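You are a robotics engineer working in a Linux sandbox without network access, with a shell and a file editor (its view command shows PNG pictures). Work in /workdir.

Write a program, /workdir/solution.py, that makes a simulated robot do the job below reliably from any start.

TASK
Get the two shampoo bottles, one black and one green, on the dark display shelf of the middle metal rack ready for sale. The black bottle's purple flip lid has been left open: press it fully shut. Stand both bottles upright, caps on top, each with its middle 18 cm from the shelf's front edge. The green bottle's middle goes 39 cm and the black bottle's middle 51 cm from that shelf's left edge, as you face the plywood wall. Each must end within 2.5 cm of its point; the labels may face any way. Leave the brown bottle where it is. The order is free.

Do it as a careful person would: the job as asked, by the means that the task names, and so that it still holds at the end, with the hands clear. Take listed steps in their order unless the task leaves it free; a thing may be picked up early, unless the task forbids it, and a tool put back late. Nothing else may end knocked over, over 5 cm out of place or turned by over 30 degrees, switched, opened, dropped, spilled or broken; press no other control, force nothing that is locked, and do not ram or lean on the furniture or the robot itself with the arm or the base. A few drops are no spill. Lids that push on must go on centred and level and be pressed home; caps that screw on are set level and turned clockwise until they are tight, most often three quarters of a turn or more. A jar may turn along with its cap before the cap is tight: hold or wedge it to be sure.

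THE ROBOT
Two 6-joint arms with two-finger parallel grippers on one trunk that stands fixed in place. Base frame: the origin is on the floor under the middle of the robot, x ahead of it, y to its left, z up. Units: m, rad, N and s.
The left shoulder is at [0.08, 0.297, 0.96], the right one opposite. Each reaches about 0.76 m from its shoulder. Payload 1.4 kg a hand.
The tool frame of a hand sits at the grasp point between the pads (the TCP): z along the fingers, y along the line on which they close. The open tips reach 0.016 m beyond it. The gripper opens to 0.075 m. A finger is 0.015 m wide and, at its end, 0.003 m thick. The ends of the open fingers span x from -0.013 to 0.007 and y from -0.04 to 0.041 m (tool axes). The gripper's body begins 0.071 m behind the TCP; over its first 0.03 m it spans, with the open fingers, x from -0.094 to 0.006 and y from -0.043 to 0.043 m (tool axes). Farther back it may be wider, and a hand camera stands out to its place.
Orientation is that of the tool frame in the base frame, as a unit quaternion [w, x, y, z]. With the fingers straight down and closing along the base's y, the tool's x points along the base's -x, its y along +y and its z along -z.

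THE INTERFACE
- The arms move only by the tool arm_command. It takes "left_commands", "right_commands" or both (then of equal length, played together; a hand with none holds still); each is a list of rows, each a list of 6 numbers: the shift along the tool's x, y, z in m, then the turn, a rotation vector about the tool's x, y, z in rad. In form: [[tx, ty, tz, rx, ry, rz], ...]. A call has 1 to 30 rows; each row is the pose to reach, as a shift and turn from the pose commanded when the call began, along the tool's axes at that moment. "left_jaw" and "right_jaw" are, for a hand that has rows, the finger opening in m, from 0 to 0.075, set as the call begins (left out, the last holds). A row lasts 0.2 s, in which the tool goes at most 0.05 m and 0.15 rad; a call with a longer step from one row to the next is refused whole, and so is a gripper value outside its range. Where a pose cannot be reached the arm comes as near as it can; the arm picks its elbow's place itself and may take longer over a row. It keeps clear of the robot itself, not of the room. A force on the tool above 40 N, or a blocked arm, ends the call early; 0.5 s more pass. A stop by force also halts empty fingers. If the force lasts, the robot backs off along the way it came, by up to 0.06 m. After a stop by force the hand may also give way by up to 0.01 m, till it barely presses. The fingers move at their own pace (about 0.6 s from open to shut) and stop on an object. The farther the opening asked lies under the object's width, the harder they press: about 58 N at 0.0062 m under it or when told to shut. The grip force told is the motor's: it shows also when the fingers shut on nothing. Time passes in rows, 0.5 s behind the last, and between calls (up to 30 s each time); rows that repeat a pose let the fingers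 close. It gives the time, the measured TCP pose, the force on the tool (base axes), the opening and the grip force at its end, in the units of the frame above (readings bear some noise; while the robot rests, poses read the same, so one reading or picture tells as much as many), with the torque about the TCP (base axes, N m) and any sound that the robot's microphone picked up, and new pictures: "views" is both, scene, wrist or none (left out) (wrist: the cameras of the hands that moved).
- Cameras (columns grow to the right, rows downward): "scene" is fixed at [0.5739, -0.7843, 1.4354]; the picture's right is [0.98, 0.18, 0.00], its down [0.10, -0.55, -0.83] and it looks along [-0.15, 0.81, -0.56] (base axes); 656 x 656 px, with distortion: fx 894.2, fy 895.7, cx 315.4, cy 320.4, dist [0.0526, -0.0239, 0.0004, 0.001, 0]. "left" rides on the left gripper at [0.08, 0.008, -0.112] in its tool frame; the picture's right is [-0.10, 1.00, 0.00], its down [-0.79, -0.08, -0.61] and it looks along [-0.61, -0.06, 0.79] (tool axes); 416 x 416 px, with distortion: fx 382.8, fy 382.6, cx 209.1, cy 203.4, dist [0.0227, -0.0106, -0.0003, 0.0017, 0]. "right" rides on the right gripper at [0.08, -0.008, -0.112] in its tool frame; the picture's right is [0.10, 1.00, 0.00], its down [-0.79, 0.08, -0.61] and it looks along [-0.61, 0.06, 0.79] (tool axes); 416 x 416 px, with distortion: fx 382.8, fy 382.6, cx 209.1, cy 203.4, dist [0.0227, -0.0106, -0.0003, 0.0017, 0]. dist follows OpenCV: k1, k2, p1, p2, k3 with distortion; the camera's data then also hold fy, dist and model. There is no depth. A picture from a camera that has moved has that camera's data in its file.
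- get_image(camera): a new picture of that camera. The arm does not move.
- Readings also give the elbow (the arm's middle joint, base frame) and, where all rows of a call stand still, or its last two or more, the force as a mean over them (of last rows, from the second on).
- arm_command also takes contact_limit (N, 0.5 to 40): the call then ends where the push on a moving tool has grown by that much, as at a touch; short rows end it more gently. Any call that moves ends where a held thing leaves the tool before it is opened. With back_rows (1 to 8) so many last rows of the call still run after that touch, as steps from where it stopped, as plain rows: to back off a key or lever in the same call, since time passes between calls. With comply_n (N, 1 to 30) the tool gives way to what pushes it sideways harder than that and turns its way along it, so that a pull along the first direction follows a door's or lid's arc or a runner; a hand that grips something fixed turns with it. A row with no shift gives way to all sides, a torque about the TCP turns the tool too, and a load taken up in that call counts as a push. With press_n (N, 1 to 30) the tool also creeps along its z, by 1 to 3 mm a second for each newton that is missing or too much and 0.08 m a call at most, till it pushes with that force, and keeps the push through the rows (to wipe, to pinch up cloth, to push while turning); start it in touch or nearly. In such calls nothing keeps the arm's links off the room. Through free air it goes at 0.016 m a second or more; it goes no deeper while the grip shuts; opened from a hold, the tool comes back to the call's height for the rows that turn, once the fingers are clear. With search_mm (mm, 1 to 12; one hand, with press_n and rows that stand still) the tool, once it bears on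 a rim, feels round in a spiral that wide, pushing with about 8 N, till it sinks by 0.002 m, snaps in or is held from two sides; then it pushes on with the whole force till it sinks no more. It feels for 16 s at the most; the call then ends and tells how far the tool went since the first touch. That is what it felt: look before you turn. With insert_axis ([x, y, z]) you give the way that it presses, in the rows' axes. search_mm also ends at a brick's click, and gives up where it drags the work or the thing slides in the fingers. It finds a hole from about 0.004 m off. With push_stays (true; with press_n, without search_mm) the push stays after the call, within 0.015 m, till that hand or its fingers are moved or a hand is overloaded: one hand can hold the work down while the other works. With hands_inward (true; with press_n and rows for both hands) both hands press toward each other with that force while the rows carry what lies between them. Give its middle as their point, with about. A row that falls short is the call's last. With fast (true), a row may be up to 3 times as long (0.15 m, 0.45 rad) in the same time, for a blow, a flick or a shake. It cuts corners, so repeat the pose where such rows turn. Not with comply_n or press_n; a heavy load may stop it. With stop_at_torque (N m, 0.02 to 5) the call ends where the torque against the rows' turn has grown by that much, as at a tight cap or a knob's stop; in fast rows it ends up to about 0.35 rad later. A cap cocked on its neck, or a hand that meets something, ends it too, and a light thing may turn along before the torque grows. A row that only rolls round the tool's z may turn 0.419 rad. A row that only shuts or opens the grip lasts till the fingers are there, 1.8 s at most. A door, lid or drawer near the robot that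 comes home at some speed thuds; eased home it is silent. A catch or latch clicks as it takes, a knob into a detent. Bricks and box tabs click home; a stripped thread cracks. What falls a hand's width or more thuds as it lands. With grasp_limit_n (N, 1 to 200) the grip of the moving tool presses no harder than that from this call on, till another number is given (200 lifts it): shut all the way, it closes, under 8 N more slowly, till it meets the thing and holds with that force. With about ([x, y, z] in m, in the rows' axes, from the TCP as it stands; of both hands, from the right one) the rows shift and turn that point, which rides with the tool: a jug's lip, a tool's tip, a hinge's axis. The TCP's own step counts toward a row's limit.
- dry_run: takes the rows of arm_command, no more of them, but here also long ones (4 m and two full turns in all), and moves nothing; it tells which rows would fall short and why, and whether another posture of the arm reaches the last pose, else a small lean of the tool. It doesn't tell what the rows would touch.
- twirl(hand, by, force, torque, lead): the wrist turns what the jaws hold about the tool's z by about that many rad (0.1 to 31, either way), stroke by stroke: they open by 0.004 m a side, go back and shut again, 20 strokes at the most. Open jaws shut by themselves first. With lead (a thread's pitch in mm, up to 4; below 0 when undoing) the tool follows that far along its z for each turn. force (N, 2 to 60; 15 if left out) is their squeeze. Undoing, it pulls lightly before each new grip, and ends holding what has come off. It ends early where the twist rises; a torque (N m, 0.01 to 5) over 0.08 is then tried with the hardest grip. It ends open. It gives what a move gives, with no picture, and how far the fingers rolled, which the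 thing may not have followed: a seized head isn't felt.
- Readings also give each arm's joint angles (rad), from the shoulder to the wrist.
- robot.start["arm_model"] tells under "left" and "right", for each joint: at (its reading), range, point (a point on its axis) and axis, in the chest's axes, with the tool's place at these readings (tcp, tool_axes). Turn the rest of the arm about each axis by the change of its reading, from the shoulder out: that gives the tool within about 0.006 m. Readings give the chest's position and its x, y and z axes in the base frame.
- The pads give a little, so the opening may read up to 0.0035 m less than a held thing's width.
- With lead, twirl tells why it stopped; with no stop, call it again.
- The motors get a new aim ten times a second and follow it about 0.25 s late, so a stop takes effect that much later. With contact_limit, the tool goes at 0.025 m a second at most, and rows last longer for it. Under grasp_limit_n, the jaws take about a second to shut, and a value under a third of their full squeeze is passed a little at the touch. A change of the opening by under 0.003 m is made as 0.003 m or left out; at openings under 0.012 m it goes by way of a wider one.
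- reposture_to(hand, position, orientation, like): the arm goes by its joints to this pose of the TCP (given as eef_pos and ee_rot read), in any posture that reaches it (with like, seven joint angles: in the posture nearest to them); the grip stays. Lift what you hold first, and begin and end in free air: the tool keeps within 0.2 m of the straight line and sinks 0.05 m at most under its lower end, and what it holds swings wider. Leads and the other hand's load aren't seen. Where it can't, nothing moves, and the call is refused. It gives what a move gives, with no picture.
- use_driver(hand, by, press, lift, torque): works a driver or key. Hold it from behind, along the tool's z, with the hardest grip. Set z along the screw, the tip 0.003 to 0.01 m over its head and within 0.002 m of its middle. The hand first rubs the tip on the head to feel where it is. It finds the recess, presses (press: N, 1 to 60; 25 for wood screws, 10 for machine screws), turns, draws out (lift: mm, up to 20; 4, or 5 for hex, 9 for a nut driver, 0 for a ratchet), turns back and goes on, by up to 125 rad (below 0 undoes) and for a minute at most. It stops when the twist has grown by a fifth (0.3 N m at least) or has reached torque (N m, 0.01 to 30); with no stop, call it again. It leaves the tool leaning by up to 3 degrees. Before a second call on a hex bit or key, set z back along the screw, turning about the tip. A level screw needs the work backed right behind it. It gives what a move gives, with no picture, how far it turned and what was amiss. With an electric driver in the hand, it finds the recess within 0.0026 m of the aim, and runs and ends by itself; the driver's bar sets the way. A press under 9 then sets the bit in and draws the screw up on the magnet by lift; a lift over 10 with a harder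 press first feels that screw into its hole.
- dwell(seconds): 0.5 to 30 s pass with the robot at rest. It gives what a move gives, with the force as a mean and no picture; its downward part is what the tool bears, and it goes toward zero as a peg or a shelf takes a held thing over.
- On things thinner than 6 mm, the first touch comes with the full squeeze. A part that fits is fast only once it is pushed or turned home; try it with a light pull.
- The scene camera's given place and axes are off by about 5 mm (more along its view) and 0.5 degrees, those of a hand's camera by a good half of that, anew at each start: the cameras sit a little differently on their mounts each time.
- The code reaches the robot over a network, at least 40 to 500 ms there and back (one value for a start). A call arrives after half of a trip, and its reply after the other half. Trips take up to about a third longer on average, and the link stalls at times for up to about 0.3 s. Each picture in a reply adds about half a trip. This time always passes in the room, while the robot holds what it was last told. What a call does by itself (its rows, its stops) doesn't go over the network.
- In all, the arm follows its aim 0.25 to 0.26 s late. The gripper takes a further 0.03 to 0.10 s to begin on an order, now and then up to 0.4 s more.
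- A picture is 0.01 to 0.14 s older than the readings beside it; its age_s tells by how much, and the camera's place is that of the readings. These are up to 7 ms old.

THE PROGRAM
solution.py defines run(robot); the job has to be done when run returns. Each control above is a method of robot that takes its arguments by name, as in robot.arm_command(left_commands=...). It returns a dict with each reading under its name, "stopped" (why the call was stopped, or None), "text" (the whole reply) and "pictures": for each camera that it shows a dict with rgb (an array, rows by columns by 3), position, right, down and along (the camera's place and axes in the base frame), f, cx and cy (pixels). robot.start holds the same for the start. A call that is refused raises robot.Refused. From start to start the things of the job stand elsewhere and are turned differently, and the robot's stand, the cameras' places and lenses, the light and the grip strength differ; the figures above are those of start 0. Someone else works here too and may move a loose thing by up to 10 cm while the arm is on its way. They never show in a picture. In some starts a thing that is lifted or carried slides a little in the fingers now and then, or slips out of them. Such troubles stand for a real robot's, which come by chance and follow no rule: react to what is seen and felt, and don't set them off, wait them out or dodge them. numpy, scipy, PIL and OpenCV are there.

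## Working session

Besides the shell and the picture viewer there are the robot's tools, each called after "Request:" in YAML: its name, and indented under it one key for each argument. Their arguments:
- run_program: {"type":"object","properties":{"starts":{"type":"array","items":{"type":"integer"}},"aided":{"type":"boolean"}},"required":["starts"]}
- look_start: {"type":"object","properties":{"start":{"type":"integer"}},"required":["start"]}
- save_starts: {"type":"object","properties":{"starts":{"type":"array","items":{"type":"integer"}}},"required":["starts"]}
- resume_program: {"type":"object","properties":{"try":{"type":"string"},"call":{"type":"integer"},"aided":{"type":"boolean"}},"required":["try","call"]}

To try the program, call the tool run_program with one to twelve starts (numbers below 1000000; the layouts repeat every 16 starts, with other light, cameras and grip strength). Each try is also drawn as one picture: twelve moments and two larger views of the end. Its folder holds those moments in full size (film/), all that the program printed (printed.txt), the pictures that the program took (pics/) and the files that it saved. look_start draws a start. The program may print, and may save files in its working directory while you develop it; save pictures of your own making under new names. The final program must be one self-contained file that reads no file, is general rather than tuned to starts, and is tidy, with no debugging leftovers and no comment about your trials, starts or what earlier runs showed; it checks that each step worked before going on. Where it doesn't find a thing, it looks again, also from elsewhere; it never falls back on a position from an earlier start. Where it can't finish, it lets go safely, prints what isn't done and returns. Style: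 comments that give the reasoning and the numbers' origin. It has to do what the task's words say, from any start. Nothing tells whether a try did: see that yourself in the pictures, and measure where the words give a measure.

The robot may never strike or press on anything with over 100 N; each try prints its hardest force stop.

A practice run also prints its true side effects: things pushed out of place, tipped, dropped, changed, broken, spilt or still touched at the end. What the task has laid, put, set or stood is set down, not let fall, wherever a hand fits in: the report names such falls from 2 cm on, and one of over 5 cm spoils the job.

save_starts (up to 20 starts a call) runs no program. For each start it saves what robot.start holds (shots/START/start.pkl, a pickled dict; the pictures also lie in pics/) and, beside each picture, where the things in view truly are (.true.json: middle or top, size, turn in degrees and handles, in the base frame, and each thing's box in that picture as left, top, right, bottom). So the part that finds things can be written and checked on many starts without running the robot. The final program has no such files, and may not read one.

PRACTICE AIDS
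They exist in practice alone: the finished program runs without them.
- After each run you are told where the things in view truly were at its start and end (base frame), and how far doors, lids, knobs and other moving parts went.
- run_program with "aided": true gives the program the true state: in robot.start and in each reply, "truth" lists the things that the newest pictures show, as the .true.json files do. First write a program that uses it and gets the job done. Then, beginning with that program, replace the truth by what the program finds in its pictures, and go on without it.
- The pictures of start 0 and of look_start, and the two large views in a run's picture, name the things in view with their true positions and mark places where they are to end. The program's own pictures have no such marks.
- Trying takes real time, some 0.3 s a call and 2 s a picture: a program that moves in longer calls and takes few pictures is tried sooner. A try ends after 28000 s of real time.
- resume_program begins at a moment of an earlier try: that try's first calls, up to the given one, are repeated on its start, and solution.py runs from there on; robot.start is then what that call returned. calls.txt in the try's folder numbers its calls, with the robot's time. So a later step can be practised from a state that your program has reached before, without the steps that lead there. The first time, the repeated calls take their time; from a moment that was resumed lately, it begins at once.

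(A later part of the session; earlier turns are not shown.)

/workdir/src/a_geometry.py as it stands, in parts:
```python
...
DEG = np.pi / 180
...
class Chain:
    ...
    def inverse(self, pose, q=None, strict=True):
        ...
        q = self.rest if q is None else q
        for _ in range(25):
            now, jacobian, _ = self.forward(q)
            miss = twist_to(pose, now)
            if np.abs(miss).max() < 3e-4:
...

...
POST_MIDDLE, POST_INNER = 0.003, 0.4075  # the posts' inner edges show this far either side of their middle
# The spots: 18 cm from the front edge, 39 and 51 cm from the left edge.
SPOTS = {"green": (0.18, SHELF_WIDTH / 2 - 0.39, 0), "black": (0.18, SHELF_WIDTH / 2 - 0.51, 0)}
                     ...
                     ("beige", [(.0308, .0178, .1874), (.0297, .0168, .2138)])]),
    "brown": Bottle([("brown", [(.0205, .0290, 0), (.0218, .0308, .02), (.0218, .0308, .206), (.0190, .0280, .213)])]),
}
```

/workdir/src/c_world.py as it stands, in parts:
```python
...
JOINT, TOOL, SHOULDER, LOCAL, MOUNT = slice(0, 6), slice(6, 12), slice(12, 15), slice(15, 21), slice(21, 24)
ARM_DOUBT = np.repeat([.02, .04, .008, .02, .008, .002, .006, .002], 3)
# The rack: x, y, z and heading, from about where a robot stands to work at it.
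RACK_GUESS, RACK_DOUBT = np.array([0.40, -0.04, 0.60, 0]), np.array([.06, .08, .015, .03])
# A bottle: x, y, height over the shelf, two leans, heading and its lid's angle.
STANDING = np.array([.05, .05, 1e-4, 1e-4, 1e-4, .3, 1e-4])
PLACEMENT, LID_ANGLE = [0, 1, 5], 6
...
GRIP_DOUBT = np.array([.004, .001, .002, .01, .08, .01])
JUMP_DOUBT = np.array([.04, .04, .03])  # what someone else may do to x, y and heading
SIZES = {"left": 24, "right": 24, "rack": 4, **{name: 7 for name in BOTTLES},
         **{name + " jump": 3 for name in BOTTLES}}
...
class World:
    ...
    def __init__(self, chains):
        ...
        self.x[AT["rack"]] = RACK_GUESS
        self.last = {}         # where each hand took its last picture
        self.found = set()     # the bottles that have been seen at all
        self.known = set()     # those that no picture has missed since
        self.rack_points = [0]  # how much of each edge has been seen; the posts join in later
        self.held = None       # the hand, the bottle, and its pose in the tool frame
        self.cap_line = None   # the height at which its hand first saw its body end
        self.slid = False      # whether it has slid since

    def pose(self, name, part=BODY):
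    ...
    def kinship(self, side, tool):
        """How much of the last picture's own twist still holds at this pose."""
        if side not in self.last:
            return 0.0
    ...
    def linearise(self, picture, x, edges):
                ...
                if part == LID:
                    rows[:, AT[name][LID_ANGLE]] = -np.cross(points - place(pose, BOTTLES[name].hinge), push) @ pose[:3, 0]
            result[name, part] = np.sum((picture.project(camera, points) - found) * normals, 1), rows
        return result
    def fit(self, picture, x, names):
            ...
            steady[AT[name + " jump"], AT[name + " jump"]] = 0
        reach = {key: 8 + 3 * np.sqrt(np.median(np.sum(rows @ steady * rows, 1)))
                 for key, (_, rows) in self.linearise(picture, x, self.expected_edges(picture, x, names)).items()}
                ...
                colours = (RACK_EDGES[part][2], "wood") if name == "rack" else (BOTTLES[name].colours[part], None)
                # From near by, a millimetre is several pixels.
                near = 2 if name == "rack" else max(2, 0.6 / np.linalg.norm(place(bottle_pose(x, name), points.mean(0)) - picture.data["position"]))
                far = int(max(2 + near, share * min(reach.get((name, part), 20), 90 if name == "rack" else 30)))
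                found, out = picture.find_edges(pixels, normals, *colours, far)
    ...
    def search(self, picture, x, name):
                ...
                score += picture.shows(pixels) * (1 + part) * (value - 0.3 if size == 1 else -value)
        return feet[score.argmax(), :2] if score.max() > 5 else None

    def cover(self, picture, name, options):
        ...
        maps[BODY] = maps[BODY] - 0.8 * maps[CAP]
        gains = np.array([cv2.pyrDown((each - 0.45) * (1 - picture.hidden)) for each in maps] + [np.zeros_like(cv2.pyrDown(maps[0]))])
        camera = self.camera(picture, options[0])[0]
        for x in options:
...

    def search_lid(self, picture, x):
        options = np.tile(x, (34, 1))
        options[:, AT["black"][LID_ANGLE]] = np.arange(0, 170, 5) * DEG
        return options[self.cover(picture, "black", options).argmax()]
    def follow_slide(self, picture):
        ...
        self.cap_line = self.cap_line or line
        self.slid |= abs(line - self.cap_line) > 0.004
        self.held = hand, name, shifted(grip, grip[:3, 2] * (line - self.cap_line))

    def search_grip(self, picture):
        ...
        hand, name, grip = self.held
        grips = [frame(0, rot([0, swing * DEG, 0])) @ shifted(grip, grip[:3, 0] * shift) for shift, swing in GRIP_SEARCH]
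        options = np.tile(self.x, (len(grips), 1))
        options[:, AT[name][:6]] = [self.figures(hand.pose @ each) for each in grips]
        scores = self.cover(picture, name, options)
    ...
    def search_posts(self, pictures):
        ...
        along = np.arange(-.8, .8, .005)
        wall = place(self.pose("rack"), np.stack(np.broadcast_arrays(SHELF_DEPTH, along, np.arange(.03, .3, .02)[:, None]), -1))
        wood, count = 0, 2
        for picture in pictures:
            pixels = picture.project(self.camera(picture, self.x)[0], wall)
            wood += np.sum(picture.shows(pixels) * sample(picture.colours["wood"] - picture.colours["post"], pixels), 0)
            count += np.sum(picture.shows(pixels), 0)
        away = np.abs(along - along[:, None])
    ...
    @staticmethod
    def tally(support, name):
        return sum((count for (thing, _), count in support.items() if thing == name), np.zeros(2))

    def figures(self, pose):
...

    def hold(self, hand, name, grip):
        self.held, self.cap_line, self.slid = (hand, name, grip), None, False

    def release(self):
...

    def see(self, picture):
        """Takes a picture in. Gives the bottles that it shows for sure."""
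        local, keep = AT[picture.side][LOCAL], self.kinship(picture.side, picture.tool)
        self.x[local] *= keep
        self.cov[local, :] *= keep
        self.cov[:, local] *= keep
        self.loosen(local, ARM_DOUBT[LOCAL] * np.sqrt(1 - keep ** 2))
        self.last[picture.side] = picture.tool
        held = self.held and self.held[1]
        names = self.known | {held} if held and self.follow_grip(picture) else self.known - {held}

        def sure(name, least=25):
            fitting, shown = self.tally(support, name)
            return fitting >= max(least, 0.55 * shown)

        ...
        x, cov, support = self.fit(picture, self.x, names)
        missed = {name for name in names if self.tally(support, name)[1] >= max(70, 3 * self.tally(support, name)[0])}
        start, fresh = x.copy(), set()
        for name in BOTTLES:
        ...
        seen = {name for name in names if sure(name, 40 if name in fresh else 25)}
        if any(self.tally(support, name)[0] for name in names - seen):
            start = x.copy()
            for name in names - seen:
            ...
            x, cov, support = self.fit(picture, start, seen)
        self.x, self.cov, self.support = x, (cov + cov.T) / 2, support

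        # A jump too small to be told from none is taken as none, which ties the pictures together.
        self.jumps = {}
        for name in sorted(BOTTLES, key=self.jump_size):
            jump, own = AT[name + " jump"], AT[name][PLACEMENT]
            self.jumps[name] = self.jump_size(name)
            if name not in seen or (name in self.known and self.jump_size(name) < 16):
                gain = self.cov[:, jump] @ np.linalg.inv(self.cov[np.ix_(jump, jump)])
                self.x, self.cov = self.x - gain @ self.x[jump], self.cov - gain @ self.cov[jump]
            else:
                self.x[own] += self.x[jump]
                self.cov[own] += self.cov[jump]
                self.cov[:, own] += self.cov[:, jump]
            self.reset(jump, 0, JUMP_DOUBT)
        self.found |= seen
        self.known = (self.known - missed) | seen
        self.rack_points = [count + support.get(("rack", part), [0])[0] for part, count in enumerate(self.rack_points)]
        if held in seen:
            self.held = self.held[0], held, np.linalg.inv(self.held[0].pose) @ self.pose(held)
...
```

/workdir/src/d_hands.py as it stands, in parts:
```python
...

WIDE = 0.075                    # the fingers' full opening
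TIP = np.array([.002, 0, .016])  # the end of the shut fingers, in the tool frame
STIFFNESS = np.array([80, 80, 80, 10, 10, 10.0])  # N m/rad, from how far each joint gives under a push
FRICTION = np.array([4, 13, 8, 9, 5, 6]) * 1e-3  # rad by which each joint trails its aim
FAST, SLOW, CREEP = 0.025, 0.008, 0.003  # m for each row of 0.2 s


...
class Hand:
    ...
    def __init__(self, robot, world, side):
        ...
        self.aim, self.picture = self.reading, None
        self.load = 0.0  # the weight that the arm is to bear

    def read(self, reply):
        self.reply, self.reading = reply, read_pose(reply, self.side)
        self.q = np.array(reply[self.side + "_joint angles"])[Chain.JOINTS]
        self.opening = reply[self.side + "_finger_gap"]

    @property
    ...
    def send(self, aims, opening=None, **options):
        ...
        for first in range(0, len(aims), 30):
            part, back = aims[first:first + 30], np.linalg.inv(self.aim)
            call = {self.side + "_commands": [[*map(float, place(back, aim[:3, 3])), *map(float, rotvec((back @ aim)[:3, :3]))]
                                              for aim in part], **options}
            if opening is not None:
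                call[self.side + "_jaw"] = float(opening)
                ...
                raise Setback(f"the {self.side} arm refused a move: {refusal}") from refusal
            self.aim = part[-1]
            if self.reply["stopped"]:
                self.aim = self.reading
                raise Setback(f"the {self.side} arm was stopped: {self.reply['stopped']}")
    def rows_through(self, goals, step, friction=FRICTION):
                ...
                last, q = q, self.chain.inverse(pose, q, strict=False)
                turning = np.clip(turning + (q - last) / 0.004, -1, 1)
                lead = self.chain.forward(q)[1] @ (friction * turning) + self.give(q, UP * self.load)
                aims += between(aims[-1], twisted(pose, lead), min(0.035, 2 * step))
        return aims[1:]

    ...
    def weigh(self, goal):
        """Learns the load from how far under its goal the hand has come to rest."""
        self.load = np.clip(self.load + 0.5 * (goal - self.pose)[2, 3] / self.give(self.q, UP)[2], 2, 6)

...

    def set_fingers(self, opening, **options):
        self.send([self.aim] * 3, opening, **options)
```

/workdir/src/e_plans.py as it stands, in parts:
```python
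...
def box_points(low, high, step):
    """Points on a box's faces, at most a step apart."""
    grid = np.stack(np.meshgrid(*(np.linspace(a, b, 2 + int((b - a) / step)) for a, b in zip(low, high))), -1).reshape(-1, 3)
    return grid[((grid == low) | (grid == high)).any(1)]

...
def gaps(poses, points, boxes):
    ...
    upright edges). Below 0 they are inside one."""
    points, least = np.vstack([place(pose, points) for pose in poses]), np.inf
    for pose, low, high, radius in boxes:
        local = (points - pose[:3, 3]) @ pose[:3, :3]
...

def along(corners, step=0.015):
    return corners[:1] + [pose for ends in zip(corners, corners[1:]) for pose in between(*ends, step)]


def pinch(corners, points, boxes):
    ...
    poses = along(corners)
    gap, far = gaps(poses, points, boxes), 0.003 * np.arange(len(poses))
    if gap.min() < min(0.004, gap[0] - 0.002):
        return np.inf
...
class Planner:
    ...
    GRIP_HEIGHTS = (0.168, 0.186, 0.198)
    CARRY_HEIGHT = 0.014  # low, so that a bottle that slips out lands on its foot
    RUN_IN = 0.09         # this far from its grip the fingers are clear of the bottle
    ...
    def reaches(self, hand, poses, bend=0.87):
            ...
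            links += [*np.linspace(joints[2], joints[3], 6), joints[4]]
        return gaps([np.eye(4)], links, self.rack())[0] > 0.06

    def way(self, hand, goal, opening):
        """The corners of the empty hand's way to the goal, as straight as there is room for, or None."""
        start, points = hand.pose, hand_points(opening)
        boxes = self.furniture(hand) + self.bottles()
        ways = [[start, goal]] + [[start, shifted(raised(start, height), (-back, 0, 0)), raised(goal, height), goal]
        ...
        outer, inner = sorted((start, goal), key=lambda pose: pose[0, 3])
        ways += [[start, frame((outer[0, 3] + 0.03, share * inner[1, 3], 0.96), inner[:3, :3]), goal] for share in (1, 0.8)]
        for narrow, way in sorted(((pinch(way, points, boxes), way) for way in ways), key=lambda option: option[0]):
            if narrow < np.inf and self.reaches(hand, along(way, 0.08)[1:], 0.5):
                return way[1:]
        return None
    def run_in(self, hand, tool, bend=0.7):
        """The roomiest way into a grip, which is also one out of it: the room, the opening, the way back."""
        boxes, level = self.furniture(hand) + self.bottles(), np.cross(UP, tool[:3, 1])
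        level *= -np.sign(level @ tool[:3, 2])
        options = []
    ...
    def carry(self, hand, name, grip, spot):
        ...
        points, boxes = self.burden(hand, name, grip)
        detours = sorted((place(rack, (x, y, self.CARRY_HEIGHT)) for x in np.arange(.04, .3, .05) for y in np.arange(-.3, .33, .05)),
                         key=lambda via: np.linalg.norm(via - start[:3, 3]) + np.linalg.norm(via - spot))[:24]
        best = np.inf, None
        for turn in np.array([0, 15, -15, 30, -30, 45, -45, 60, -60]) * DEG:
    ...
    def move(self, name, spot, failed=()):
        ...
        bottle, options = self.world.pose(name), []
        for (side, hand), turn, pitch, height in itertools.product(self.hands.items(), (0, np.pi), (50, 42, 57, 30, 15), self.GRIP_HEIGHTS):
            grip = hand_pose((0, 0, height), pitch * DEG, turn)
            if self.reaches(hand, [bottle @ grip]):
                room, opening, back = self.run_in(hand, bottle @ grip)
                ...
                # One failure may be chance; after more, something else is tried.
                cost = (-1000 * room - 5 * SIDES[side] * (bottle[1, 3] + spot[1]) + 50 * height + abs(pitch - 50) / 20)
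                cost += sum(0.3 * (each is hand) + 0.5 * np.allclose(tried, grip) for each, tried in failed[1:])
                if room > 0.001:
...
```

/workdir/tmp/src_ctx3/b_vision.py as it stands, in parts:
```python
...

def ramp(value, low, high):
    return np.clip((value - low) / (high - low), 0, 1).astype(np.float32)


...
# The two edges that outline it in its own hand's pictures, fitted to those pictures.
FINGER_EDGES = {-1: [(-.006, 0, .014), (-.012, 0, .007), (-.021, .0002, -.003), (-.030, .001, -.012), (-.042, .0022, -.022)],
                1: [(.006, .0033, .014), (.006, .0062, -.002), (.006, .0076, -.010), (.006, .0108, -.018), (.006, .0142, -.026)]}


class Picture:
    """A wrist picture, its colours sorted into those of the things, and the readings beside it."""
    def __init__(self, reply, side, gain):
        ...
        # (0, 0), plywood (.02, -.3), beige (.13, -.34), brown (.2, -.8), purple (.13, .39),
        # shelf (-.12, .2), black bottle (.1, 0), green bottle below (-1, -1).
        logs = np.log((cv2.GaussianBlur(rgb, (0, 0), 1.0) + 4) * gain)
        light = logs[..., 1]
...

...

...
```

```bash
cd /workdir; cat src/f_job.py src/wrap.py
```

```text
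# ---------------------------------------------------------------------------- the job

class Job:
    ON_SPOT = 0.013  # about half of what the task allows, the rest being left to the pictures' error
    WEIGHT = 3.6     # N, a first guess for a full bottle
    SQUEEZE = 40     # N: keeps a bottle from swinging between the pads, and does it no harm
    ROUNDS = 24      # steps in all: three are needed, the rest is for slips and for things being moved

    def __init__(self, robot):
        self.world = World({side: Chain(robot.start, side) for side in SIDES})
        self.hands = {side: Hand(robot, self.world, side) for side in SIDES}
        self.plan = Planner(self.world, self.hands)
        self.surveyed, self.lid_shut, self.lid_tries = False, False, 0
        self.failed_grips = []
        self.in_view = set()  # the bottles seen since a hand last worked in the rack

    # -- looking

    def way(self, hand, opening, *goals):
        """The way to the first of the goals that the empty hand can get to."""
        for goal in goals:
            way = self.plan.way(hand, goal, opening)
            if way:
                return way
        raise Setback(f"the {hand.side} hand has no clear way to {goals[0][:3, 3].round(2)}")

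    def look_from(self, hand, goal):
        return hand.look(*self.way(hand, WIDE, goal), opening=WIDE)

    def survey(self):
        """Finds the rack and the bottles from just before the robot, where the hands are clear of any rack."""
        world, pictures = self.world, []
        world.reset(AT["black"][[LID_ANGLE]], 80 * DEG, 0.5)
        for hand in self.hands.values():
            hand.go(frame((0.24, hand.pose[1, 3], 1.0), hand.pose[:3, :3]), opening=WIDE)
        for (pitch, inward), (side, sign) in itertools.product(((38, 0), (14, 0), (12, 28)), SIDES.items()):
            self.hands[side].look(hand_pose((0.24, sign * 0.2, 0.98), pitch * DEG, -sign * inward * DEG))
            pictures.append(self.hands[side].picture)
        world.search_posts(pictures)
        for inward in (3, 12, 22):
            for count, (side, sign) in zip(world.rack_points[1:], SIDES.items()):
                if count < 25:
                    post = place(world.pose("rack"), (SHELF_DEPTH, sign * POST_INNER, 0))
                    bearing = np.arctan2(post[1] - sign * 0.2, post[0] - 0.12)
                    self.look_from(self.hands[side], hand_pose((0.23, sign * 0.2, 0.98), 32 * DEG, bearing - sign * inward * DEG))
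        if world.rack_points[0] < 60 or min(world.rack_points[1:]) < 15:
            raise Setback("the rack's rear edge and posts were not found")
        self.surveyed = True

    def overlook(self, hand, point, side=0.28):
        """Looks at a point of the shelf from outside the rack, where the hand leaves the other one room."""
        position = np.array([0.21, SIDES[hand.side] * side, 1.0])
        camera = position + (-0.1, 0, 0)
        return self.look_from(hand, hand_pose(position, 14 * DEG, np.arctan2(*(point - camera)[1::-1]) + SIDES[hand.side] * 0.08))

    def overview(self):
        """Takes both hands out of the rack and looks till both bottles have been seen."""
        rack, self.in_view = self.world.pose("rack"), set()
        for hand in sorted(self.hands.values(), key=lambda hand: -hand.pose[0, 3]):
            self.in_view |= self.overlook(hand, place(rack, (0.15, 0, 0)))
        for (side, y), hand in itertools.product(((0.28, 0.22), (0.28, -0.22), (0.17, 0.1), (0.17, -0.1)), self.hands.values()):
            if self.in_view >= set(SPOTS):
                return
            self.in_view |= self.overlook(hand, place(rack, (0.15, SIDES[hand.side] * y, 0)), side)

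    def sight(self, hand, name, before, *goals, step=SLOW):
        """Goes on and checks with a new picture that a bottle still stands where the step was planned for."""
        hand.look(*goals, step=step)
        change = twist_to(self.world.pose(name), before)
        if name not in self.world.known or np.linalg.norm(change[:2]) > 0.015 or abs(change[5]) > 0.2:
            raise Setback(f"the {name} bottle is not where it was")

    # -- the lid

    def lid_hand(self):
        """The hand, and its axes in the bottle's frame, that get at the lid from most nearly above."""
        bottle = self.world.pose("black")
        for pitch, side, turn in itertools.product(range(12, 50, 7), sorted(SIDES, key=lambda side: -SIDES[side] * bottle[1, 3]), (0, np.pi)):
            hand, axes = self.hands[side], hand_pose(0, pitch * DEG, turn)[:3, :3]
            poses = [bottle @ frame((0, y, z) - axes @ TIP, axes) for y, z in ((.045, .27), (.045, .235), (-.01, .23), (-.01, .2))]
            boxes = self.plan.furniture(hand) + self.plan.bottles(but="black")
            if self.plan.reaches(hand, poses) and gaps(poses[:3], hand_points(0), boxes).min() > 0.008:
                return hand, axes
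        return None, None

    def shut_lid(self, hand, axes):
        """Folds the lid over with the shut fingers and presses it down till it clicks."""
        world, lid = self.world, AT["black"][[LID_ANGLE]]
        before = world.pose("black")

        def tip_at(y, z, x=0.0):
            return world.pose("black") @ frame((x, y, z) - axes @ TIP, axes)

        views = [tip_at(y, .29, -back * np.sign(axes[0, 2])) for y, back in ((.01, .08), (.01, .04), (.045, 0))]
        hand.go(*self.way(hand, 0, *views), opening=0)
        self.sight(hand, "black", before)
        note('lid view', hand, 'black')
        if world.x[lid] > 25 * DEG:
            # The lid stands 35 mm above its hinge. Pushed near its end it folds; pushed in its
            # lower half it would tip the bottle, so the tip's height is checked with a picture.
            hand.go(*self.way(hand, 0, tip_at(.045, .27)))
            self.sight(hand, "black", before, tip_at(.045, .239))
            hand.trim(tip_at(.045, .239))
            note('prefold', hand, 'black', tip_at(.045, .239))
            world.reset(lid, 55 * DEG, 0.5)
            self.sight(hand, "black", before, tip_at(.012, .239), step=CREEP)
            note('fold1', hand, 'black', tip_at(.012, .239))
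            if world.x[lid] > 72 * DEG:
                hand.go(tip_at(.03, .245), tip_at(.03, .27), step=CREEP)
                raise Setback("the lid did not fold")
            world.reset(lid, 15 * DEG, 0.2)
            self.sight(hand, "black", before, tip_at(0, .235), tip_at(-.009, .231), step=CREEP)
        else:
            hand.go(*self.way(hand, 0, tip_at(-.009, .26)))
            self.sight(hand, "black", before, tip_at(-.009, .234))
        note('fold2', hand, 'black', tip_at(-.009, .231))
        # 9 mm from the middle the push has a good lever, and still passes through the bottle's foot.
        hand.go(tip_at(-.009, .221), step=CREEP)
        rest = hand.aim
        for force in range(6, 38, 3):
            hand.send(between(hand.aim, twisted(rest, hand.give(hand.q, -UP * force, TIP)), 0.005))
            if "click" in (hand.reply.get("heard") or ""):
                self.lid_shut = True
                break
        note(f'press{force}', hand, 'black', tip_at(-.009, .2196))
        hand.send(between(hand.aim, rest, SLOW))
        world.reset(lid, 3 * DEG, 0.1)
        self.sight(hand, "black", before, tip_at(-.009, .26))

    # -- the bottles

    def spot(self, name):
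        return place(self.world.pose("rack"), SPOTS[name])

    def miss(self, name):
        return np.linalg.norm((self.world.pose(name)[:3, 3] - self.spot(name))[:2])

    def grasp(self, name, hand, grip, opening, back):
        world, before = self.world, self.world.pose(name)

        def goal(share):
            return shifted(world.pose(name) @ grip, back * share)

        # A look from over the bottles first, since someone may have moved them.
        above = raised(goal(1), before[2, 3] + 0.27)
        steeper = above @ frame(0, rot([0, min(0.35, np.arccos(-grip[2, 2])), 0]))
        hand.go(*self.way(hand, opening, steeper, above, goal(1)), opening=opening)
        self.sight(hand, name, before)
        hand.go(*self.way(hand, opening, goal(1)), step=2 * SLOW)
        for share in (1, 0.5, 0):
            self.sight(hand, name, before, goal(share))
            hand.trim(goal(share))
            note(f'in{share}', hand, name, goal(share))
            if gaps([goal(share / 2)], hand_points(opening), self.plan.bottles(but=name))[0] < -0.002:
                raise Setback(f"something stands too near the {name} bottle")
        hand.set_fingers(0, grasp_limit_n=self.SQUEEZE)
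        if not self.feels(hand, name):
            raise Setback(f"the fingers did not shut on the {name} bottle")
        # The flat pads have centred the bottle and turned it to themselves.
        inner = np.linalg.inv(hand.pose) @ world.pose(name)
        swing = rot([0, rotvec(inner[:3, :3] @ grip[:3, :3])[1], 0])
        world.hold(hand, name, frame(inner[:3, 3] * (1, 0, 1), swing @ grip[:3, :3].T))
        hand.look()

    @staticmethod
    def feels(hand, name):
        return abs(hand.opening - 2 * BOTTLES[name].half[1]) < 0.007

    def held_at(self, pose):
        """The tool's pose that gives the held bottle this one."""
        return pose @ np.linalg.inv(self.world.held[2])

    def carry(self, name, hand, spot):
        """Carries in legs of 2 cm with a picture after each, so that a bottle that slides down
        onto the shelf is noticed before it has been dragged over."""
        world = self.world
        self.overlook(self.plan.other(hand), (world.pose(name)[:3, 3] + spot) / 2)
        first = np.linalg.inv(world.held[2])
        way = self.plan.carry(hand, name, first, spot)
        if way is None:
            raise Setback(f"the {name} bottle's way is blocked")
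        legs, hand.load = along(way, 0.02), self.WEIGHT
        for count, pose in enumerate(legs):
            before, goal = world.held[2], self.held_at(pose)
            if count and gaps(legs[count:count + 3], *self.plan.burden(hand, name, np.linalg.inv(before))).min() < -0.002:
                raise Setback(f"something has come into the {name} bottle's way")
            hand.look(goal, step=SLOW if count else CREEP)
            note(f'leg{count} tcp{np.linalg.inv(world.held[2])[:3,3]*1000} z{world.x[AT[name][2]]*1000:.1f}', hand, name, goal)
            slid = np.linalg.norm((world.held[2] - before)[:3, 3]) > 0.004
            if slid:
                self.overlook(self.plan.other(hand), world.pose(name)[:3, 3])
                note(f'  slid tcp{np.linalg.inv(world.held[2])[:3,3]*1000} z{world.x[AT[name][2]]*1000:.1f} {world.x[AT[name][3:5]]/DEG}', hand, name)
            grip = np.linalg.inv(world.held[2])
            slip = twist_to(grip, first)
            if not self.feels(hand, name) or abs(slip[0]) > 0.01 or abs(slip[4]) > 0.1 or grip[2, 3] > max(0.192, first[2, 3] + 0.005):
                raise Setback(f"the {name} bottle has slipped in the fingers")
            if slid:
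                hand.go(self.held_at(pose), step=CREEP)
            elif count:
                hand.weigh(goal)

    def set_down(self):
        """Stands the held bottle where its foot is, and backs the hand off it."""
        world, (hand, name, _) = self.world, self.world.held
        for _ in range(4):
            x, y, height, *lean, heading = world.figures(hand.pose @ world.held[2])
            note(f'down z{height*1000:.1f} {np.array(lean)/DEG}', hand, name)
            if not hand.load and np.linalg.norm(lean) < 3 * DEG and height > -0.012:
                break
            # Without its lead for the load the arm sinks till the shelf bears the bottle. A
            # height far under the shelf's means that it still hangs.
            foot = upright((x, y, world.pose("rack")[2, 3] + min(0, height)), heading)
            goal = self.held_at(foot)
            if hand.solve(goal, hand.q)[0] is None:
                goal[:3, :3] = hand.pose[:3, :3]  # with its foot on the shelf it then turns between the pads
            hand.go(hand.toward(goal), step=CREEP)
            hand.load = 0
            hand.look(hand.toward(shifted(goal, -UP * 0.002)), step=CREEP)
            if world.slid:
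                self.overlook(self.plan.other(hand), foot[:3, 3])
        self.let_go(hand)

    def let_go(self, hand):
        hand.load = 0
        if self.world.held:
            self.world.release()
        _, opening, back = self.plan.run_in(hand, hand.pose)
        hand.go(hand.pose, step=CREEP)
        hand.set_fingers(opening)
        hand.go(hand.toward(shifted(hand.pose, back)), step=SLOW)

    def move(self, name, spot):
        """Takes a bottle to a spot, if there is a way. Says whether there was."""
        plan = self.plan.move(name, spot, self.failed_grips)
        print('PLAN', name, plan and (plan[0].side, plan[1][2, 3] * 1000, round(np.arccos(-plan[1][2, 2]) / DEG), plan[2], plan[3] * 1000))
        if plan:
            self.failed_grips.append(plan[:2])
            self.grasp(name, *plan)
            self.failed_grips.clear()
            self.carry(name, plan[0], spot)
            self.set_down()
        return bool(plan)

    # -- the whole

    def undone(self):
        jobs = [] if self.lid_shut else ["the black bottle's lid is not shut"]
        for name in SPOTS:
            if name not in self.in_view:
                jobs.append(f"the {name} bottle is not seen standing on the shelf")
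            elif self.miss(name) > self.ON_SPOT:
                jobs.append(f"the {name} bottle stands {100 * self.miss(name):.1f} cm from its spot")
        return jobs

    def step(self):
        """Does the first thing that is left to do and can be done. Says whether there was one."""
        if not self.lid_shut and self.lid_tries < 5 and "black" in self.in_view:
            hand, axes = self.lid_hand()
            if hand:
                self.lid_tries += 1
                self.shut_lid(hand, axes)
                return True
        waiting = [name for name in ("black", "green") if name in self.in_view and self.miss(name) > self.ON_SPOT]
        if any(self.move(name, self.spot(name)) for name in waiting):
            return True
        # Each may be in the other's way, or out of reach of an arm that reaches its spot.
        rack = self.world.pose("rack")
        return any(self.move(name, place(rack, (x, SPOTS[name][1] * out, 0))) for (x, out), name
                   in itertools.product(((0.09, 1), (0.09, 3), (0.2, 3), (0.09, -1)), waiting)
                   if np.linalg.norm(place(rack, (x, SPOTS[name][1] * out, 0)) - self.world.pose(name)[:3, 3]) > 0.04)

    def recover(self):
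        """After a setback: leaves nothing in the fingers and no hand among the bottles."""
        if self.world.held:
            hand, name, _ = self.world.held
            if self.feels(hand, name):
                self.set_down()
            else:
                self.let_go(hand)
        for hand in self.hands.values():
            if self.surveyed and gaps([hand.pose], hand_points(hand.opening), self.plan.bottles())[0] < ROOM:
                if hand.opening > 0.02:
                    self.let_go(hand)
                else:
                    hand.go(hand.toward(shifted(hand.pose, UP * 0.04)), step=SLOW)

    def work(self):
        for count in range(self.ROUNDS + 3):  # the last rounds only leave things safe
            try:
                self.recover()
                if not self.surveyed:
                    self.survey()
                self.overview()
                if count >= self.ROUNDS or not self.undone() or not self.step():
                    return
            except Setback as setback:
                print(f"Starting the step again: {setback}.")


def run(robot):
    job = Job(robot)
    job.work()
    print("Not done: " + "; ".join(job.undone()) + "." if job.undone() else "Done.")


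# ======== development wrapper (not part of the final program)
import pickle, time, traceback
np.set_printoptions(precision=1, suppress=True, linewidth=200)
LOG = []; SAID = set()
import builtins
OUT = open('dev.txt', 'w')
def print(*a, **k):
    builtins.print(*a, **k, file=OUT); OUT.flush()
    if a and str(a[0]).startswith(('Not', 'Done', 'Trace', 'calls', 'Starting')) and str(a[0]) not in SAID: builtins.print(*a, **k); SAID.add(str(a[0]))
def things(r):
    out = {}
    for o in r.get('truth') or []:
        n = o['name']
        if n == 'shampoo bottle': n = 'black' if max(o['size']) > 0.209 else 'green'
        elif n == 'conditioner bottle': n = 'brown'
        elif 'shelf' in n: n = 'shelf'
        elif n == 'flip lid': n = 'blacklid' if o['pivot'][2] > 0.809 else 'greenlid'
        out[n] = o
    return out
class Spy:
    def __init__(s, robot):
        s.r = robot; s.start = robot.start; s.Refused = robot.Refused; LOG.append(('start', {}, robot.start)); s.T = things(robot.start); s.n = 0
    def __getattr__(s, name):
        f = getattr(s.r, name)
        def g(**kw):
            r = f(**kw); s.n += 1; LOG.append((name, kw, r)); s.T.update(things(r))
            if r.get('stopped') or r.get('heard'): print(f'  #{s.n} t={r.get("time_s")} STOP={r.get("stopped")} heard={r.get("heard")}')
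            return r
        return g
_see = World.see
def see(W, pic):
    pre = pickle.dumps((W.x, W.cov, W.last, W.known, W.held and (W.held[0].side, W.held[1], W.held[2], W.held[0].reading, W.held[0].q), W.cap_line, W.slid))
    seen = _see(W, pic); LOG.append(('see', pic.side, (pre, W.x.copy(), set(W.known), seen))); T = SPY.T
    rk = W.pose('rack'); s = ''
    o = np.array(T['shelf']['top']) + [-.178, .001, 0] if 'shelf' in T else None
    for n in BOTTLES:
        if n in seen:
            p = place(np.linalg.inv(rk), W.pose(n) @ [0, 0, .105, 1])[:3] if 0 else place(np.linalg.inv(rk) @ W.pose(n), [0, 0, BOTTLES[n].rings[0][-1, 2] * 0 + .105])
            s += f" {n[:3]}{(p[:2] * 1000).round().astype(int)}y{W.x[AT[n][5]] / DEG:.0f}"
            if n in T and o is not None: s += f"e{(p - (np.array(T[n]['centre']) - o))[:2] * 1000}"
    d = {}
    for (n, p), c in W.support.items():
        k = n[:3] if n != 'rack' else f'r{p}'; d[k] = d.get(k, 0) + c
    print(f"#{SPY.n} see {pic.side[0]}{s} lid{W.x[AT['black'][6]] / DEG:.0f}/{T.get('blacklid', {}).get('now')} |", ' '.join(f'{k}:{c[0]}/{c[1]}' for k, c in d.items() if c[1]), 'J', [int(W.jumps[n]) for n in BOTTLES])
    return seen
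World.see = see
def note(tag, hand=None, name=None, goal=None):
    T = SPY.T; s = f'#{SPY.n} {tag}'
    if goal is not None: w = twist_to(hand.pose, goal); s += f" d{w[:3] * 1000}{w[3:] / DEG}"
    if hand is not None and hand.load: s += f" W{hand.load:.1f} gap{hand.opening * 1000:.1f}"
    if name in T: s += f" T{(np.array(T[name]['centre']) * 1000).round().astype(int)} tilt{T[name].get('tilt')}" + (f" lid{T.get('blacklid', {}).get('now')}" if name == 'black' else '')
    print(s)
_run = run
def run(robot):
    global SPY
    SPY = Spy(robot); t = time.time()
    try: _run(SPY)
    except Exception: print(traceback.format_exc())
    pickle.dump(LOG, open('log.pkl', 'wb'))
    print('calls', SPY.n, 'pictures', sum(l[0] == 'see' for l in LOG), 'real', round(time.time() - t))
```

```bash
cd /workdir; cat show.sh; ls runs; for r in 016 017; do ./show.sh $r 200 | grep -A2 'press[0-9]' | grep -o 'lid[-0-9]*/[-0-9.A-Za-z]*' | tr '\n' ' '; done; echo; ./show.sh 017 200 | grep heard | head -20
```

```text
#!/bin/bash
sed 's/  */ /g; s/\[ /[/g; s/ \]/]/g' /workdir/runs/$1/dev.txt | cut -c1-${2:-190}
002_start0
003_start13
004_start13
005_start13
006_start0
006_start1
006_start10
006_start11
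006_start2
006_start29
006_start3
006_start9
007_start11
007_start2
007_start7
007_start9
010_start11
010_start2
010_start3
011_start16
011_start17
011_start18
011_start20
011_start21
011_start22
011_start24
011_start25
011_start26
011_start28
011_start30
011_start31
012_start13
013_start10
013_start5
014_start10
014_start5
015_start10
015_start32
015_start33
015_start34
015_start35
015_start36
015_start38
015_start39
016_start37
016_start39
016_start40
016_start41
016_start43
016_start44
016_start46
016_start47
017_start10
017_start33
017_start44
017_start45
017_start47
017_start48
017_start49
017_start50
sed: can't read /workdir/runs/016/dev.txt: No such file or directory
sed: can't read /workdir/runs/017/dev.txt: No such file or directory
sed: can't read /workdir/runs/017/dev.txt: No such file or directory
```

```bash
cd /workdir; for d in runs/015_* runs/016_* runs/017_*; do r=$(basename $d); echo -n "$r: "; ./show.sh $r 200 | grep -B3 -A3 'press[0-9]' | grep -o ' lid[-0-9]*/[-0-9.A-Za-z]*\|press[0-9]*\|heard=.*' | tr '\n' ' '; echo; done
```

```text
015_start10:  lid15/17.5 heard=click press9  lid-0/-0.0  lid-1/-0.0  lid-1/-0.0 
015_start32:  lid17/17.3 heard=click press6  lid1/0.0  lid1/0.0  lid1/0.0 
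015_start33:  lid14/16.8 heard=click press6  lid-1/-0.0  lid-1/-0.0  lid-1/-0.0 
015_start34:  lid12/13.9 heard=click press9  lid-0/-0.0  lid-0/-0.0  lid-0/-0.0 
015_start35:  lid15/17.2 heard=click press12  lid-0/-0.0  lid-0/-0.0  lid-0/-0.0 
015_start36:  lid14/16.8 heard=click press9  lid-0/-0.0  lid-0/-0.0  lid-0/-0.0 
015_start38:  lid17/18.2 heard=click press9  lid1/0.0  lid1/0.0  lid1/0.0 
015_start39:  lid15/17.3 heard=click press6  lid-0/0.0  lid-1/0.0  lid-1/0.0 
016_start37:  lid11/11.4 heard=click press9  lid-1/-0.0  lid-1/-0.0  lid-1/-0.0 
016_start39:  lid14/16.1 heard=click press6  lid-1/-0.0  lid-1/-0.0  lid-1/-0.0 
016_start40:  lid16/15.7 heard=click press9  lid2/0.0  lid2/0.0  lid2/0.0 
016_start41:  lid11/12.8 heard=click press6  lid-0/0.0  lid-1/0.0  lid-1/0.0 
016_start43:  lid13/11.9 heard=click press6  lid1/-0.0  lid1/-0.0  lid1/-0.0 
016_start44:  lid15/16.2 heard=click press15  lid1/-0.0  lid1/-0.0  lid1/-0.0 
016_start46:  lid12/12.6 heard=click press9  lid-0/-0.0  lid-0/-0.0  lid-0/-0.0 
016_start47:  lid14/16.1 heard=click press9  lid-0/-0.0  lid-1/-0.0  lid-1/-0.0 
017_start10:  lid15/18.1 heard=click press9  lid-1/-0.0  lid-1/-0.0  lid-1/-0.0 
017_start33:  lid13/15.7 heard=click press6  lid-1/0.0  lid-1/0.0  lid-1/0.0 
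017_start44:  lid15/16.1 heard=click press15  lid-0/-0.0  lid0/-0.0  lid0/-0.0 
017_start45:  lid13/15.0 heard=click press6  lid-1/-0.0  lid-2/-0.0  lid-2/-0.0 
017_start47:  lid14/16.3 heard=click press9  lid-0/-0.0  lid-1/-0.0  lid-1/-0.0 
017_start48:  lid16/15.5 heard=click press12  lid1/-0.0  lid1/-0.0  lid1/-0.0 
017_start49:  lid15/18.1 heard=click press18  lid-1/-0.0  lid-1/-0.0  lid-1/-0.0 
017_start50:  lid13/13.6 heard=click press9  lid0/-0.0  lid0/-0.0  lid0/-0.0 
```

```bash
cd /workdir; cp -r src tmp/src_ctx4; python3 - <<'EOF'
import re
def edit(path, pairs):
    s = open(path).read()
    for a, b in pairs:
        assert s.count(a) == 1, (path, s.count(a), a)
        s = s.replace(a, b)
    open(path, 'w').write(s)

edit('src/a_geometry.py', [
('''        for _ in range(25):
            now, jacobian, _ = self.forward(q)
''', '''        for _ in range(25):  # damped Newton steps of 0.5 rad at most, to within 0.3 mm
            now, jacobian, _ = self.forward(q)
'''),
('''# The spots: 18 cm from the front edge, 39 and 51 cm from the left edge.''',
 '''# The task's spots: 18 cm from the front edge, 39 and 51 cm from the left edge.'''),
('''    "brown": Bottle([("brown", [(.0205, .0290, 0), (.0218, .0308, .02), (.0218, .0308, .206), (.0190, .0280, .213)])]),
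''', '''    "brown": Bottle([("brown", [(.0205, .0290, 0), (.0218, .0308, .02), (.0218, .0308, .206),
                                (.0190, .0280, .213)])]),
'''),
])

edit('src/b_vision.py', [
('''def ramp(value, low, high):
''', '''def ramp(value, low, high):
    """A soft threshold: 0 at low, 1 at high."""
'''),
('''FINGER_EDGES = {-1: [(-.006, 0, .014), (-.012, 0, .007), (-.021, .0002, -.003), (-.030, .001, -.012), (-.042, .0022, -.022)],
                1: [(.006, .0033, .014), (.006, .0062, -.002), (.006, .0076, -.010), (.006, .0108, -.018), (.006, .0142, -.026)]}
''', '''FINGER_EDGES = {
    -1: [(-.006, 0, .014), (-.012, 0, .007), (-.021, .0002, -.003), (-.030, .001, -.012), (-.042, .0022, -.022)],
    1: [(.006, .0033, .014), (.006, .0062, -.002), (.006, .0076, -.010), (.006, .0108, -.018), (.006, .0142, -.026)],
}
'''),
('''        # shelf (-.12, .2), black bottle (.1, 0), green bottle below (-1, -1).
''', '''        # shelf (-.12, .2), black bottle (.1, 0), green bottle below (-1, -1). The thresholds lie
        # between these. Dark things have a log brightness under 3.7 and the plywood one over 4.1.
'''),
('''            "black": ramp(red + 0.1 * np.abs(blue), -0.01, 0.05) * ramp(np.abs(blue + 0.12), 0.34, 0.26) * ramp(light, 4.1, 3.7),
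''', '''            "black": (ramp(red + 0.1 * np.abs(blue), -0.01, 0.05) * ramp(np.abs(blue + 0.12), 0.34, 0.26)
                      * ramp(light, 4.1, 3.7)),
'''),
('''        cv2.polylines(self.hidden, [outline], True, 1, 11)
''', '''        cv2.polylines(self.hidden, [outline], True, 1, 11)  # 5 pixels more, for the camera's error
'''),
('''        rows, best = np.arange(len(pixels)), score.argmax(1) + band
        before,''', '''        rows, best = np.arange(len(pixels)), score.argmax(1) + band
        # A parabola through the three slopes at the peak places the edge between pixels.
        before,'''),
])

edit('src/c_world.py', [
('''ARM_DOUBT = np.repeat([.02, .04, .008, .02, .008, .002, .006, .002], 3)
# The rack: x, y, z and heading, from about where a robot stands to work at it.
RACK_GUESS, RACK_DOUBT = np.array([0.40, -0.04, 0.60, 0]), np.array([.06, .08, .015, .03])
# A bottle: x, y, height over the shelf, two leans, heading and its lid's angle.
''', '''# Together these make the 2 to 6 degrees and the millimetres that the robot's data give.
ARM_DOUBT = np.repeat([.02, .04, .008, .02, .008, .002, .006, .002], 3)
# The rack: x, y, z and heading. The search for it begins straight ahead, at the distance at which
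# a robot stands to work there. No hand enters it before its edge and posts have been seen.
RACK_GUESS, RACK_DOUBT = np.array([0.40, 0, 0.60, 0]), np.array([.06, .08, .015, .03])
# A bottle: x, y, height over the shelf, two leans, heading and its lid's angle.
'''),
('''JUMP_DOUBT = np.array([.04, .04, .03])  # what someone else may do to x, y and heading
''', '''JUMP_DOUBT = np.array([.04, .04, .03])  # what someone else may do to x, y and heading between two pictures
'''),
('''        self.last = {}         # where each hand took its last picture
        self.found = set()     # the bottles that have been seen at all
        self.known = set()     # those that no picture has missed since
        self.rack_points = [0]  # how much of each edge has been seen; the posts join in later
        self.held = None       # the hand, the bottle, and its pose in the tool frame
        self.cap_line = None   # the height at which its hand first saw its body end
        self.slid = False      # whether it has slid since
''', '''        self.last = {}          # where each hand took its last picture
        self.found = set()      # the bottles that have been seen at all
        self.known = set()      # those that no picture has missed since
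        self.rack_points = [0]  # how much of each edge has been seen; the posts join in later
        self.held = None        # the hand, the bottle, and its pose in the tool frame
        self.cap_line = None    # the height at which its hand first saw its body end
        self.slid = False       # whether it has slid since
'''),
('''        """How much of the last picture's own twist still holds at this pose."""
''', '''        """How much of the last picture's own twist still holds at this pose. It fades over 0.2 m or 0.8 rad."""
'''),
('''                    rows[:, AT[name][LID_ANGLE]] = -np.cross(points - place(pose, BOTTLES[name].hinge), push) @ pose[:3, 0]
''', '''                    levers = points - place(pose, BOTTLES[name].hinge)
                    rows[:, AT[name][LID_ANGLE]] = -np.cross(levers, push) @ pose[:3, 0]
'''),
('''        reach = {key: 8''', '''        # The first look goes three standard deviations far, in pixels.
        reach = {key: 8'''),
('''                # From near by, a millimetre is several pixels.
                near = 2 if name == "rack" else max(2, 0.6 / np.linalg.norm(place(bottle_pose(x, name), points.mean(0)) - picture.data["position"]))
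''', '''                # A point fits within 2 pixels or, from near by, within 1.5 mm.
                middle = place(self.part_pose(x, name, BODY), points.mean(0))
                near = 2 if name == "rack" else max(2, 0.6 / np.linalg.norm(middle - picture.data["position"]))
'''),
('''        return feet[score.argmax(), :2] if score.max() > 5 else None
''', '''        return feet[score.argmax(), :2] if score.max() > 5 else None  # a whole bottle scores 15 to 23
'''),
('''        gains = np.array([cv2.pyrDown((each - 0.45) * (1 - picture.hidden)) for each in maps] + [np.zeros_like(cv2.pyrDown(maps[0]))])
''', '''        gains = [cv2.pyrDown((each - 0.45) * (1 - picture.hidden)) for each in maps]
        gains = np.array(gains + [np.zeros_like(gains[0])])  # the last is for what no part covers
'''),
('''    def search_lid(self, picture, x):
''', '''    def search_lid(self, picture, x):
        """The unknowns with the lid's angle that best explains the colours."""
'''),
('''        self.slid |= abs(line - self.cap_line) > 0.004
''', '''        self.slid |= abs(line - self.cap_line) > 0.004  # more than the line's blur
'''),
('''        grips = [frame(0, rot([0, swing * DEG, 0])) @ shifted(grip, grip[:3, 0] * shift) for shift, swing in GRIP_SEARCH]
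''', '''        grips = [frame(0, rot([0, swing * DEG, 0])) @ shifted(grip, grip[:3, 0] * shift)
                 for shift, swing in GRIP_SEARCH]
'''),
('''        wall = place(self.pose("rack"), np.stack(np.broadcast_arrays(SHELF_DEPTH, along, np.arange(.03, .3, .02)[:, None]), -1))
        wood, count = 0, 2
''', '''        heights = np.arange(.03, .3, .02)[:, None]
        wall = place(self.pose("rack"), np.stack(np.broadcast_arrays(SHELF_DEPTH, along, heights), -1))
        wood, count = 0, 2
'''),
('''            wood += np.sum(picture.shows(pixels) * sample(picture.colours["wood"] - picture.colours["post"], pixels), 0)
''', '''            votes = sample(picture.colours["wood"] - picture.colours["post"], pixels)
            wood += np.sum(picture.shows(pixels) * votes, 0)
'''),
('''    def tally(support, name):
''', '''    def tally(support, name):
        """Of a thing's outline: the points that lie on an edge, and those that should."""
'''),
('''    def see(self, picture):
        """Takes a picture in. Gives the bottles that it shows for sure."""
        local, keep = AT[picture.side][LOCAL], self.kinship(picture.side, picture.tool)
        self.x[local] *= keep
        self.cov[local, :] *= keep
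        self.cov[:, local] *= keep
        self.loosen(local, ARM_DOUBT[LOCAL] * np.sqrt(1 - keep ** 2))
        self.last[picture.side] = picture.tool
        held = self.held and self.held[1]
''', '''    def fade(self, picture):
        """Forgets what belonged to the arm's last posture, as far as it has moved since."""
        local, keep = AT[picture.side][LOCAL], self.kinship(picture.side, picture.tool)
        self.x[local] *= keep
        self.cov[local, :] *= keep
        self.cov[:, local] *= keep
        self.loosen(local, ARM_DOUBT[LOCAL] * np.sqrt(1 - keep ** 2))
        self.last[picture.side] = picture.tool

    def settle_jumps(self, seen):
        """A jump too small to be told from none (under 4 standard deviations) is taken as none,
        which ties the pictures together. A larger one moves the bottle."""
        self.jumps = {}  # DEV
        for name in sorted(BOTTLES, key=self.jump_size):
            jump, own = AT[name + " jump"], AT[name][PLACEMENT]
            self.jumps[name] = self.jump_size(name)  # DEV
            if name not in seen or (name in self.known and self.jump_size(name) < 16):
                gain = self.cov[:, jump] @ np.linalg.inv(self.cov[np.ix_(jump, jump)])
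                self.x, self.cov = self.x - gain @ self.x[jump], self.cov - gain @ self.cov[jump]
            else:
                self.x[own] += self.x[jump]
                self.cov[own] += self.cov[jump]
                self.cov[:, own] += self.cov[:, jump]
            self.reset(jump, 0, JUMP_DOUBT)

    def jump_size(self, name):
        """The square of a bottle's jump in standard deviations."""
        jump = AT[name + " jump"]
        return self.x[jump] @ np.linalg.solve(self.cov[np.ix_(jump, jump)], self.x[jump])

    def see(self, picture):
        """Takes a picture in. Gives the bottles that it shows for sure."""
        self.fade(picture)
        held = self.held and self.held[1]
'''),
('''        def sure(name, least=25):
''', '''        def sure(name, least=25):
            """Whether 100 pixels of its outline fit, and more than half of what should show."""
'''),
('''        missed = {name for name in names if self.tally(support, name)[1] >= max(70, 3 * self.tally(support, name)[0])}
''', '''        tallies = {name: self.tally(support, name) for name in names}
        missed = {name for name, (fitting, shown) in tallies.items() if shown >= max(70, 3 * fitting)}
'''),
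('''        if any(self.tally(support, name)[0] for name in names - seen):
''', '''        # A doubtful bottle's edges may be something else's, so the fit is made again without it.
        if any(self.tally(support, name)[0] for name in names - seen):
'''),
('''        self.x, self.cov, self.support = x, (cov + cov.T) / 2, support

        # A jump too small to be told from none is taken as none, which ties the pictures together.
        self.jumps = {}
        for name in sorted(BOTTLES, key=self.jump_size):
            jump, own = AT[name + " jump"], AT[name][PLACEMENT]
            self.jumps[name] = self.jump_size(name)
            if name not in seen or (name in self.known and self.jump_size(name) < 16):
                gain = self.cov[:, jump] @ np.linalg.inv(self.cov[np.ix_(jump, jump)])
                self.x, self.cov = self.x - gain @ self.x[jump], self.cov - gain @ self.cov[jump]
            else:
                self.x[own] += self.x[jump]
                self.cov[own] += self.cov[jump]
                self.cov[:, own] += self.cov[:, jump]
            self.reset(jump, 0, JUMP_DOUBT)
        self.found''', '''
        self.x, self.cov = x, (cov + cov.T) / 2
        self.support = support  # DEV
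        self.settle_jumps(seen)
        self.found'''),
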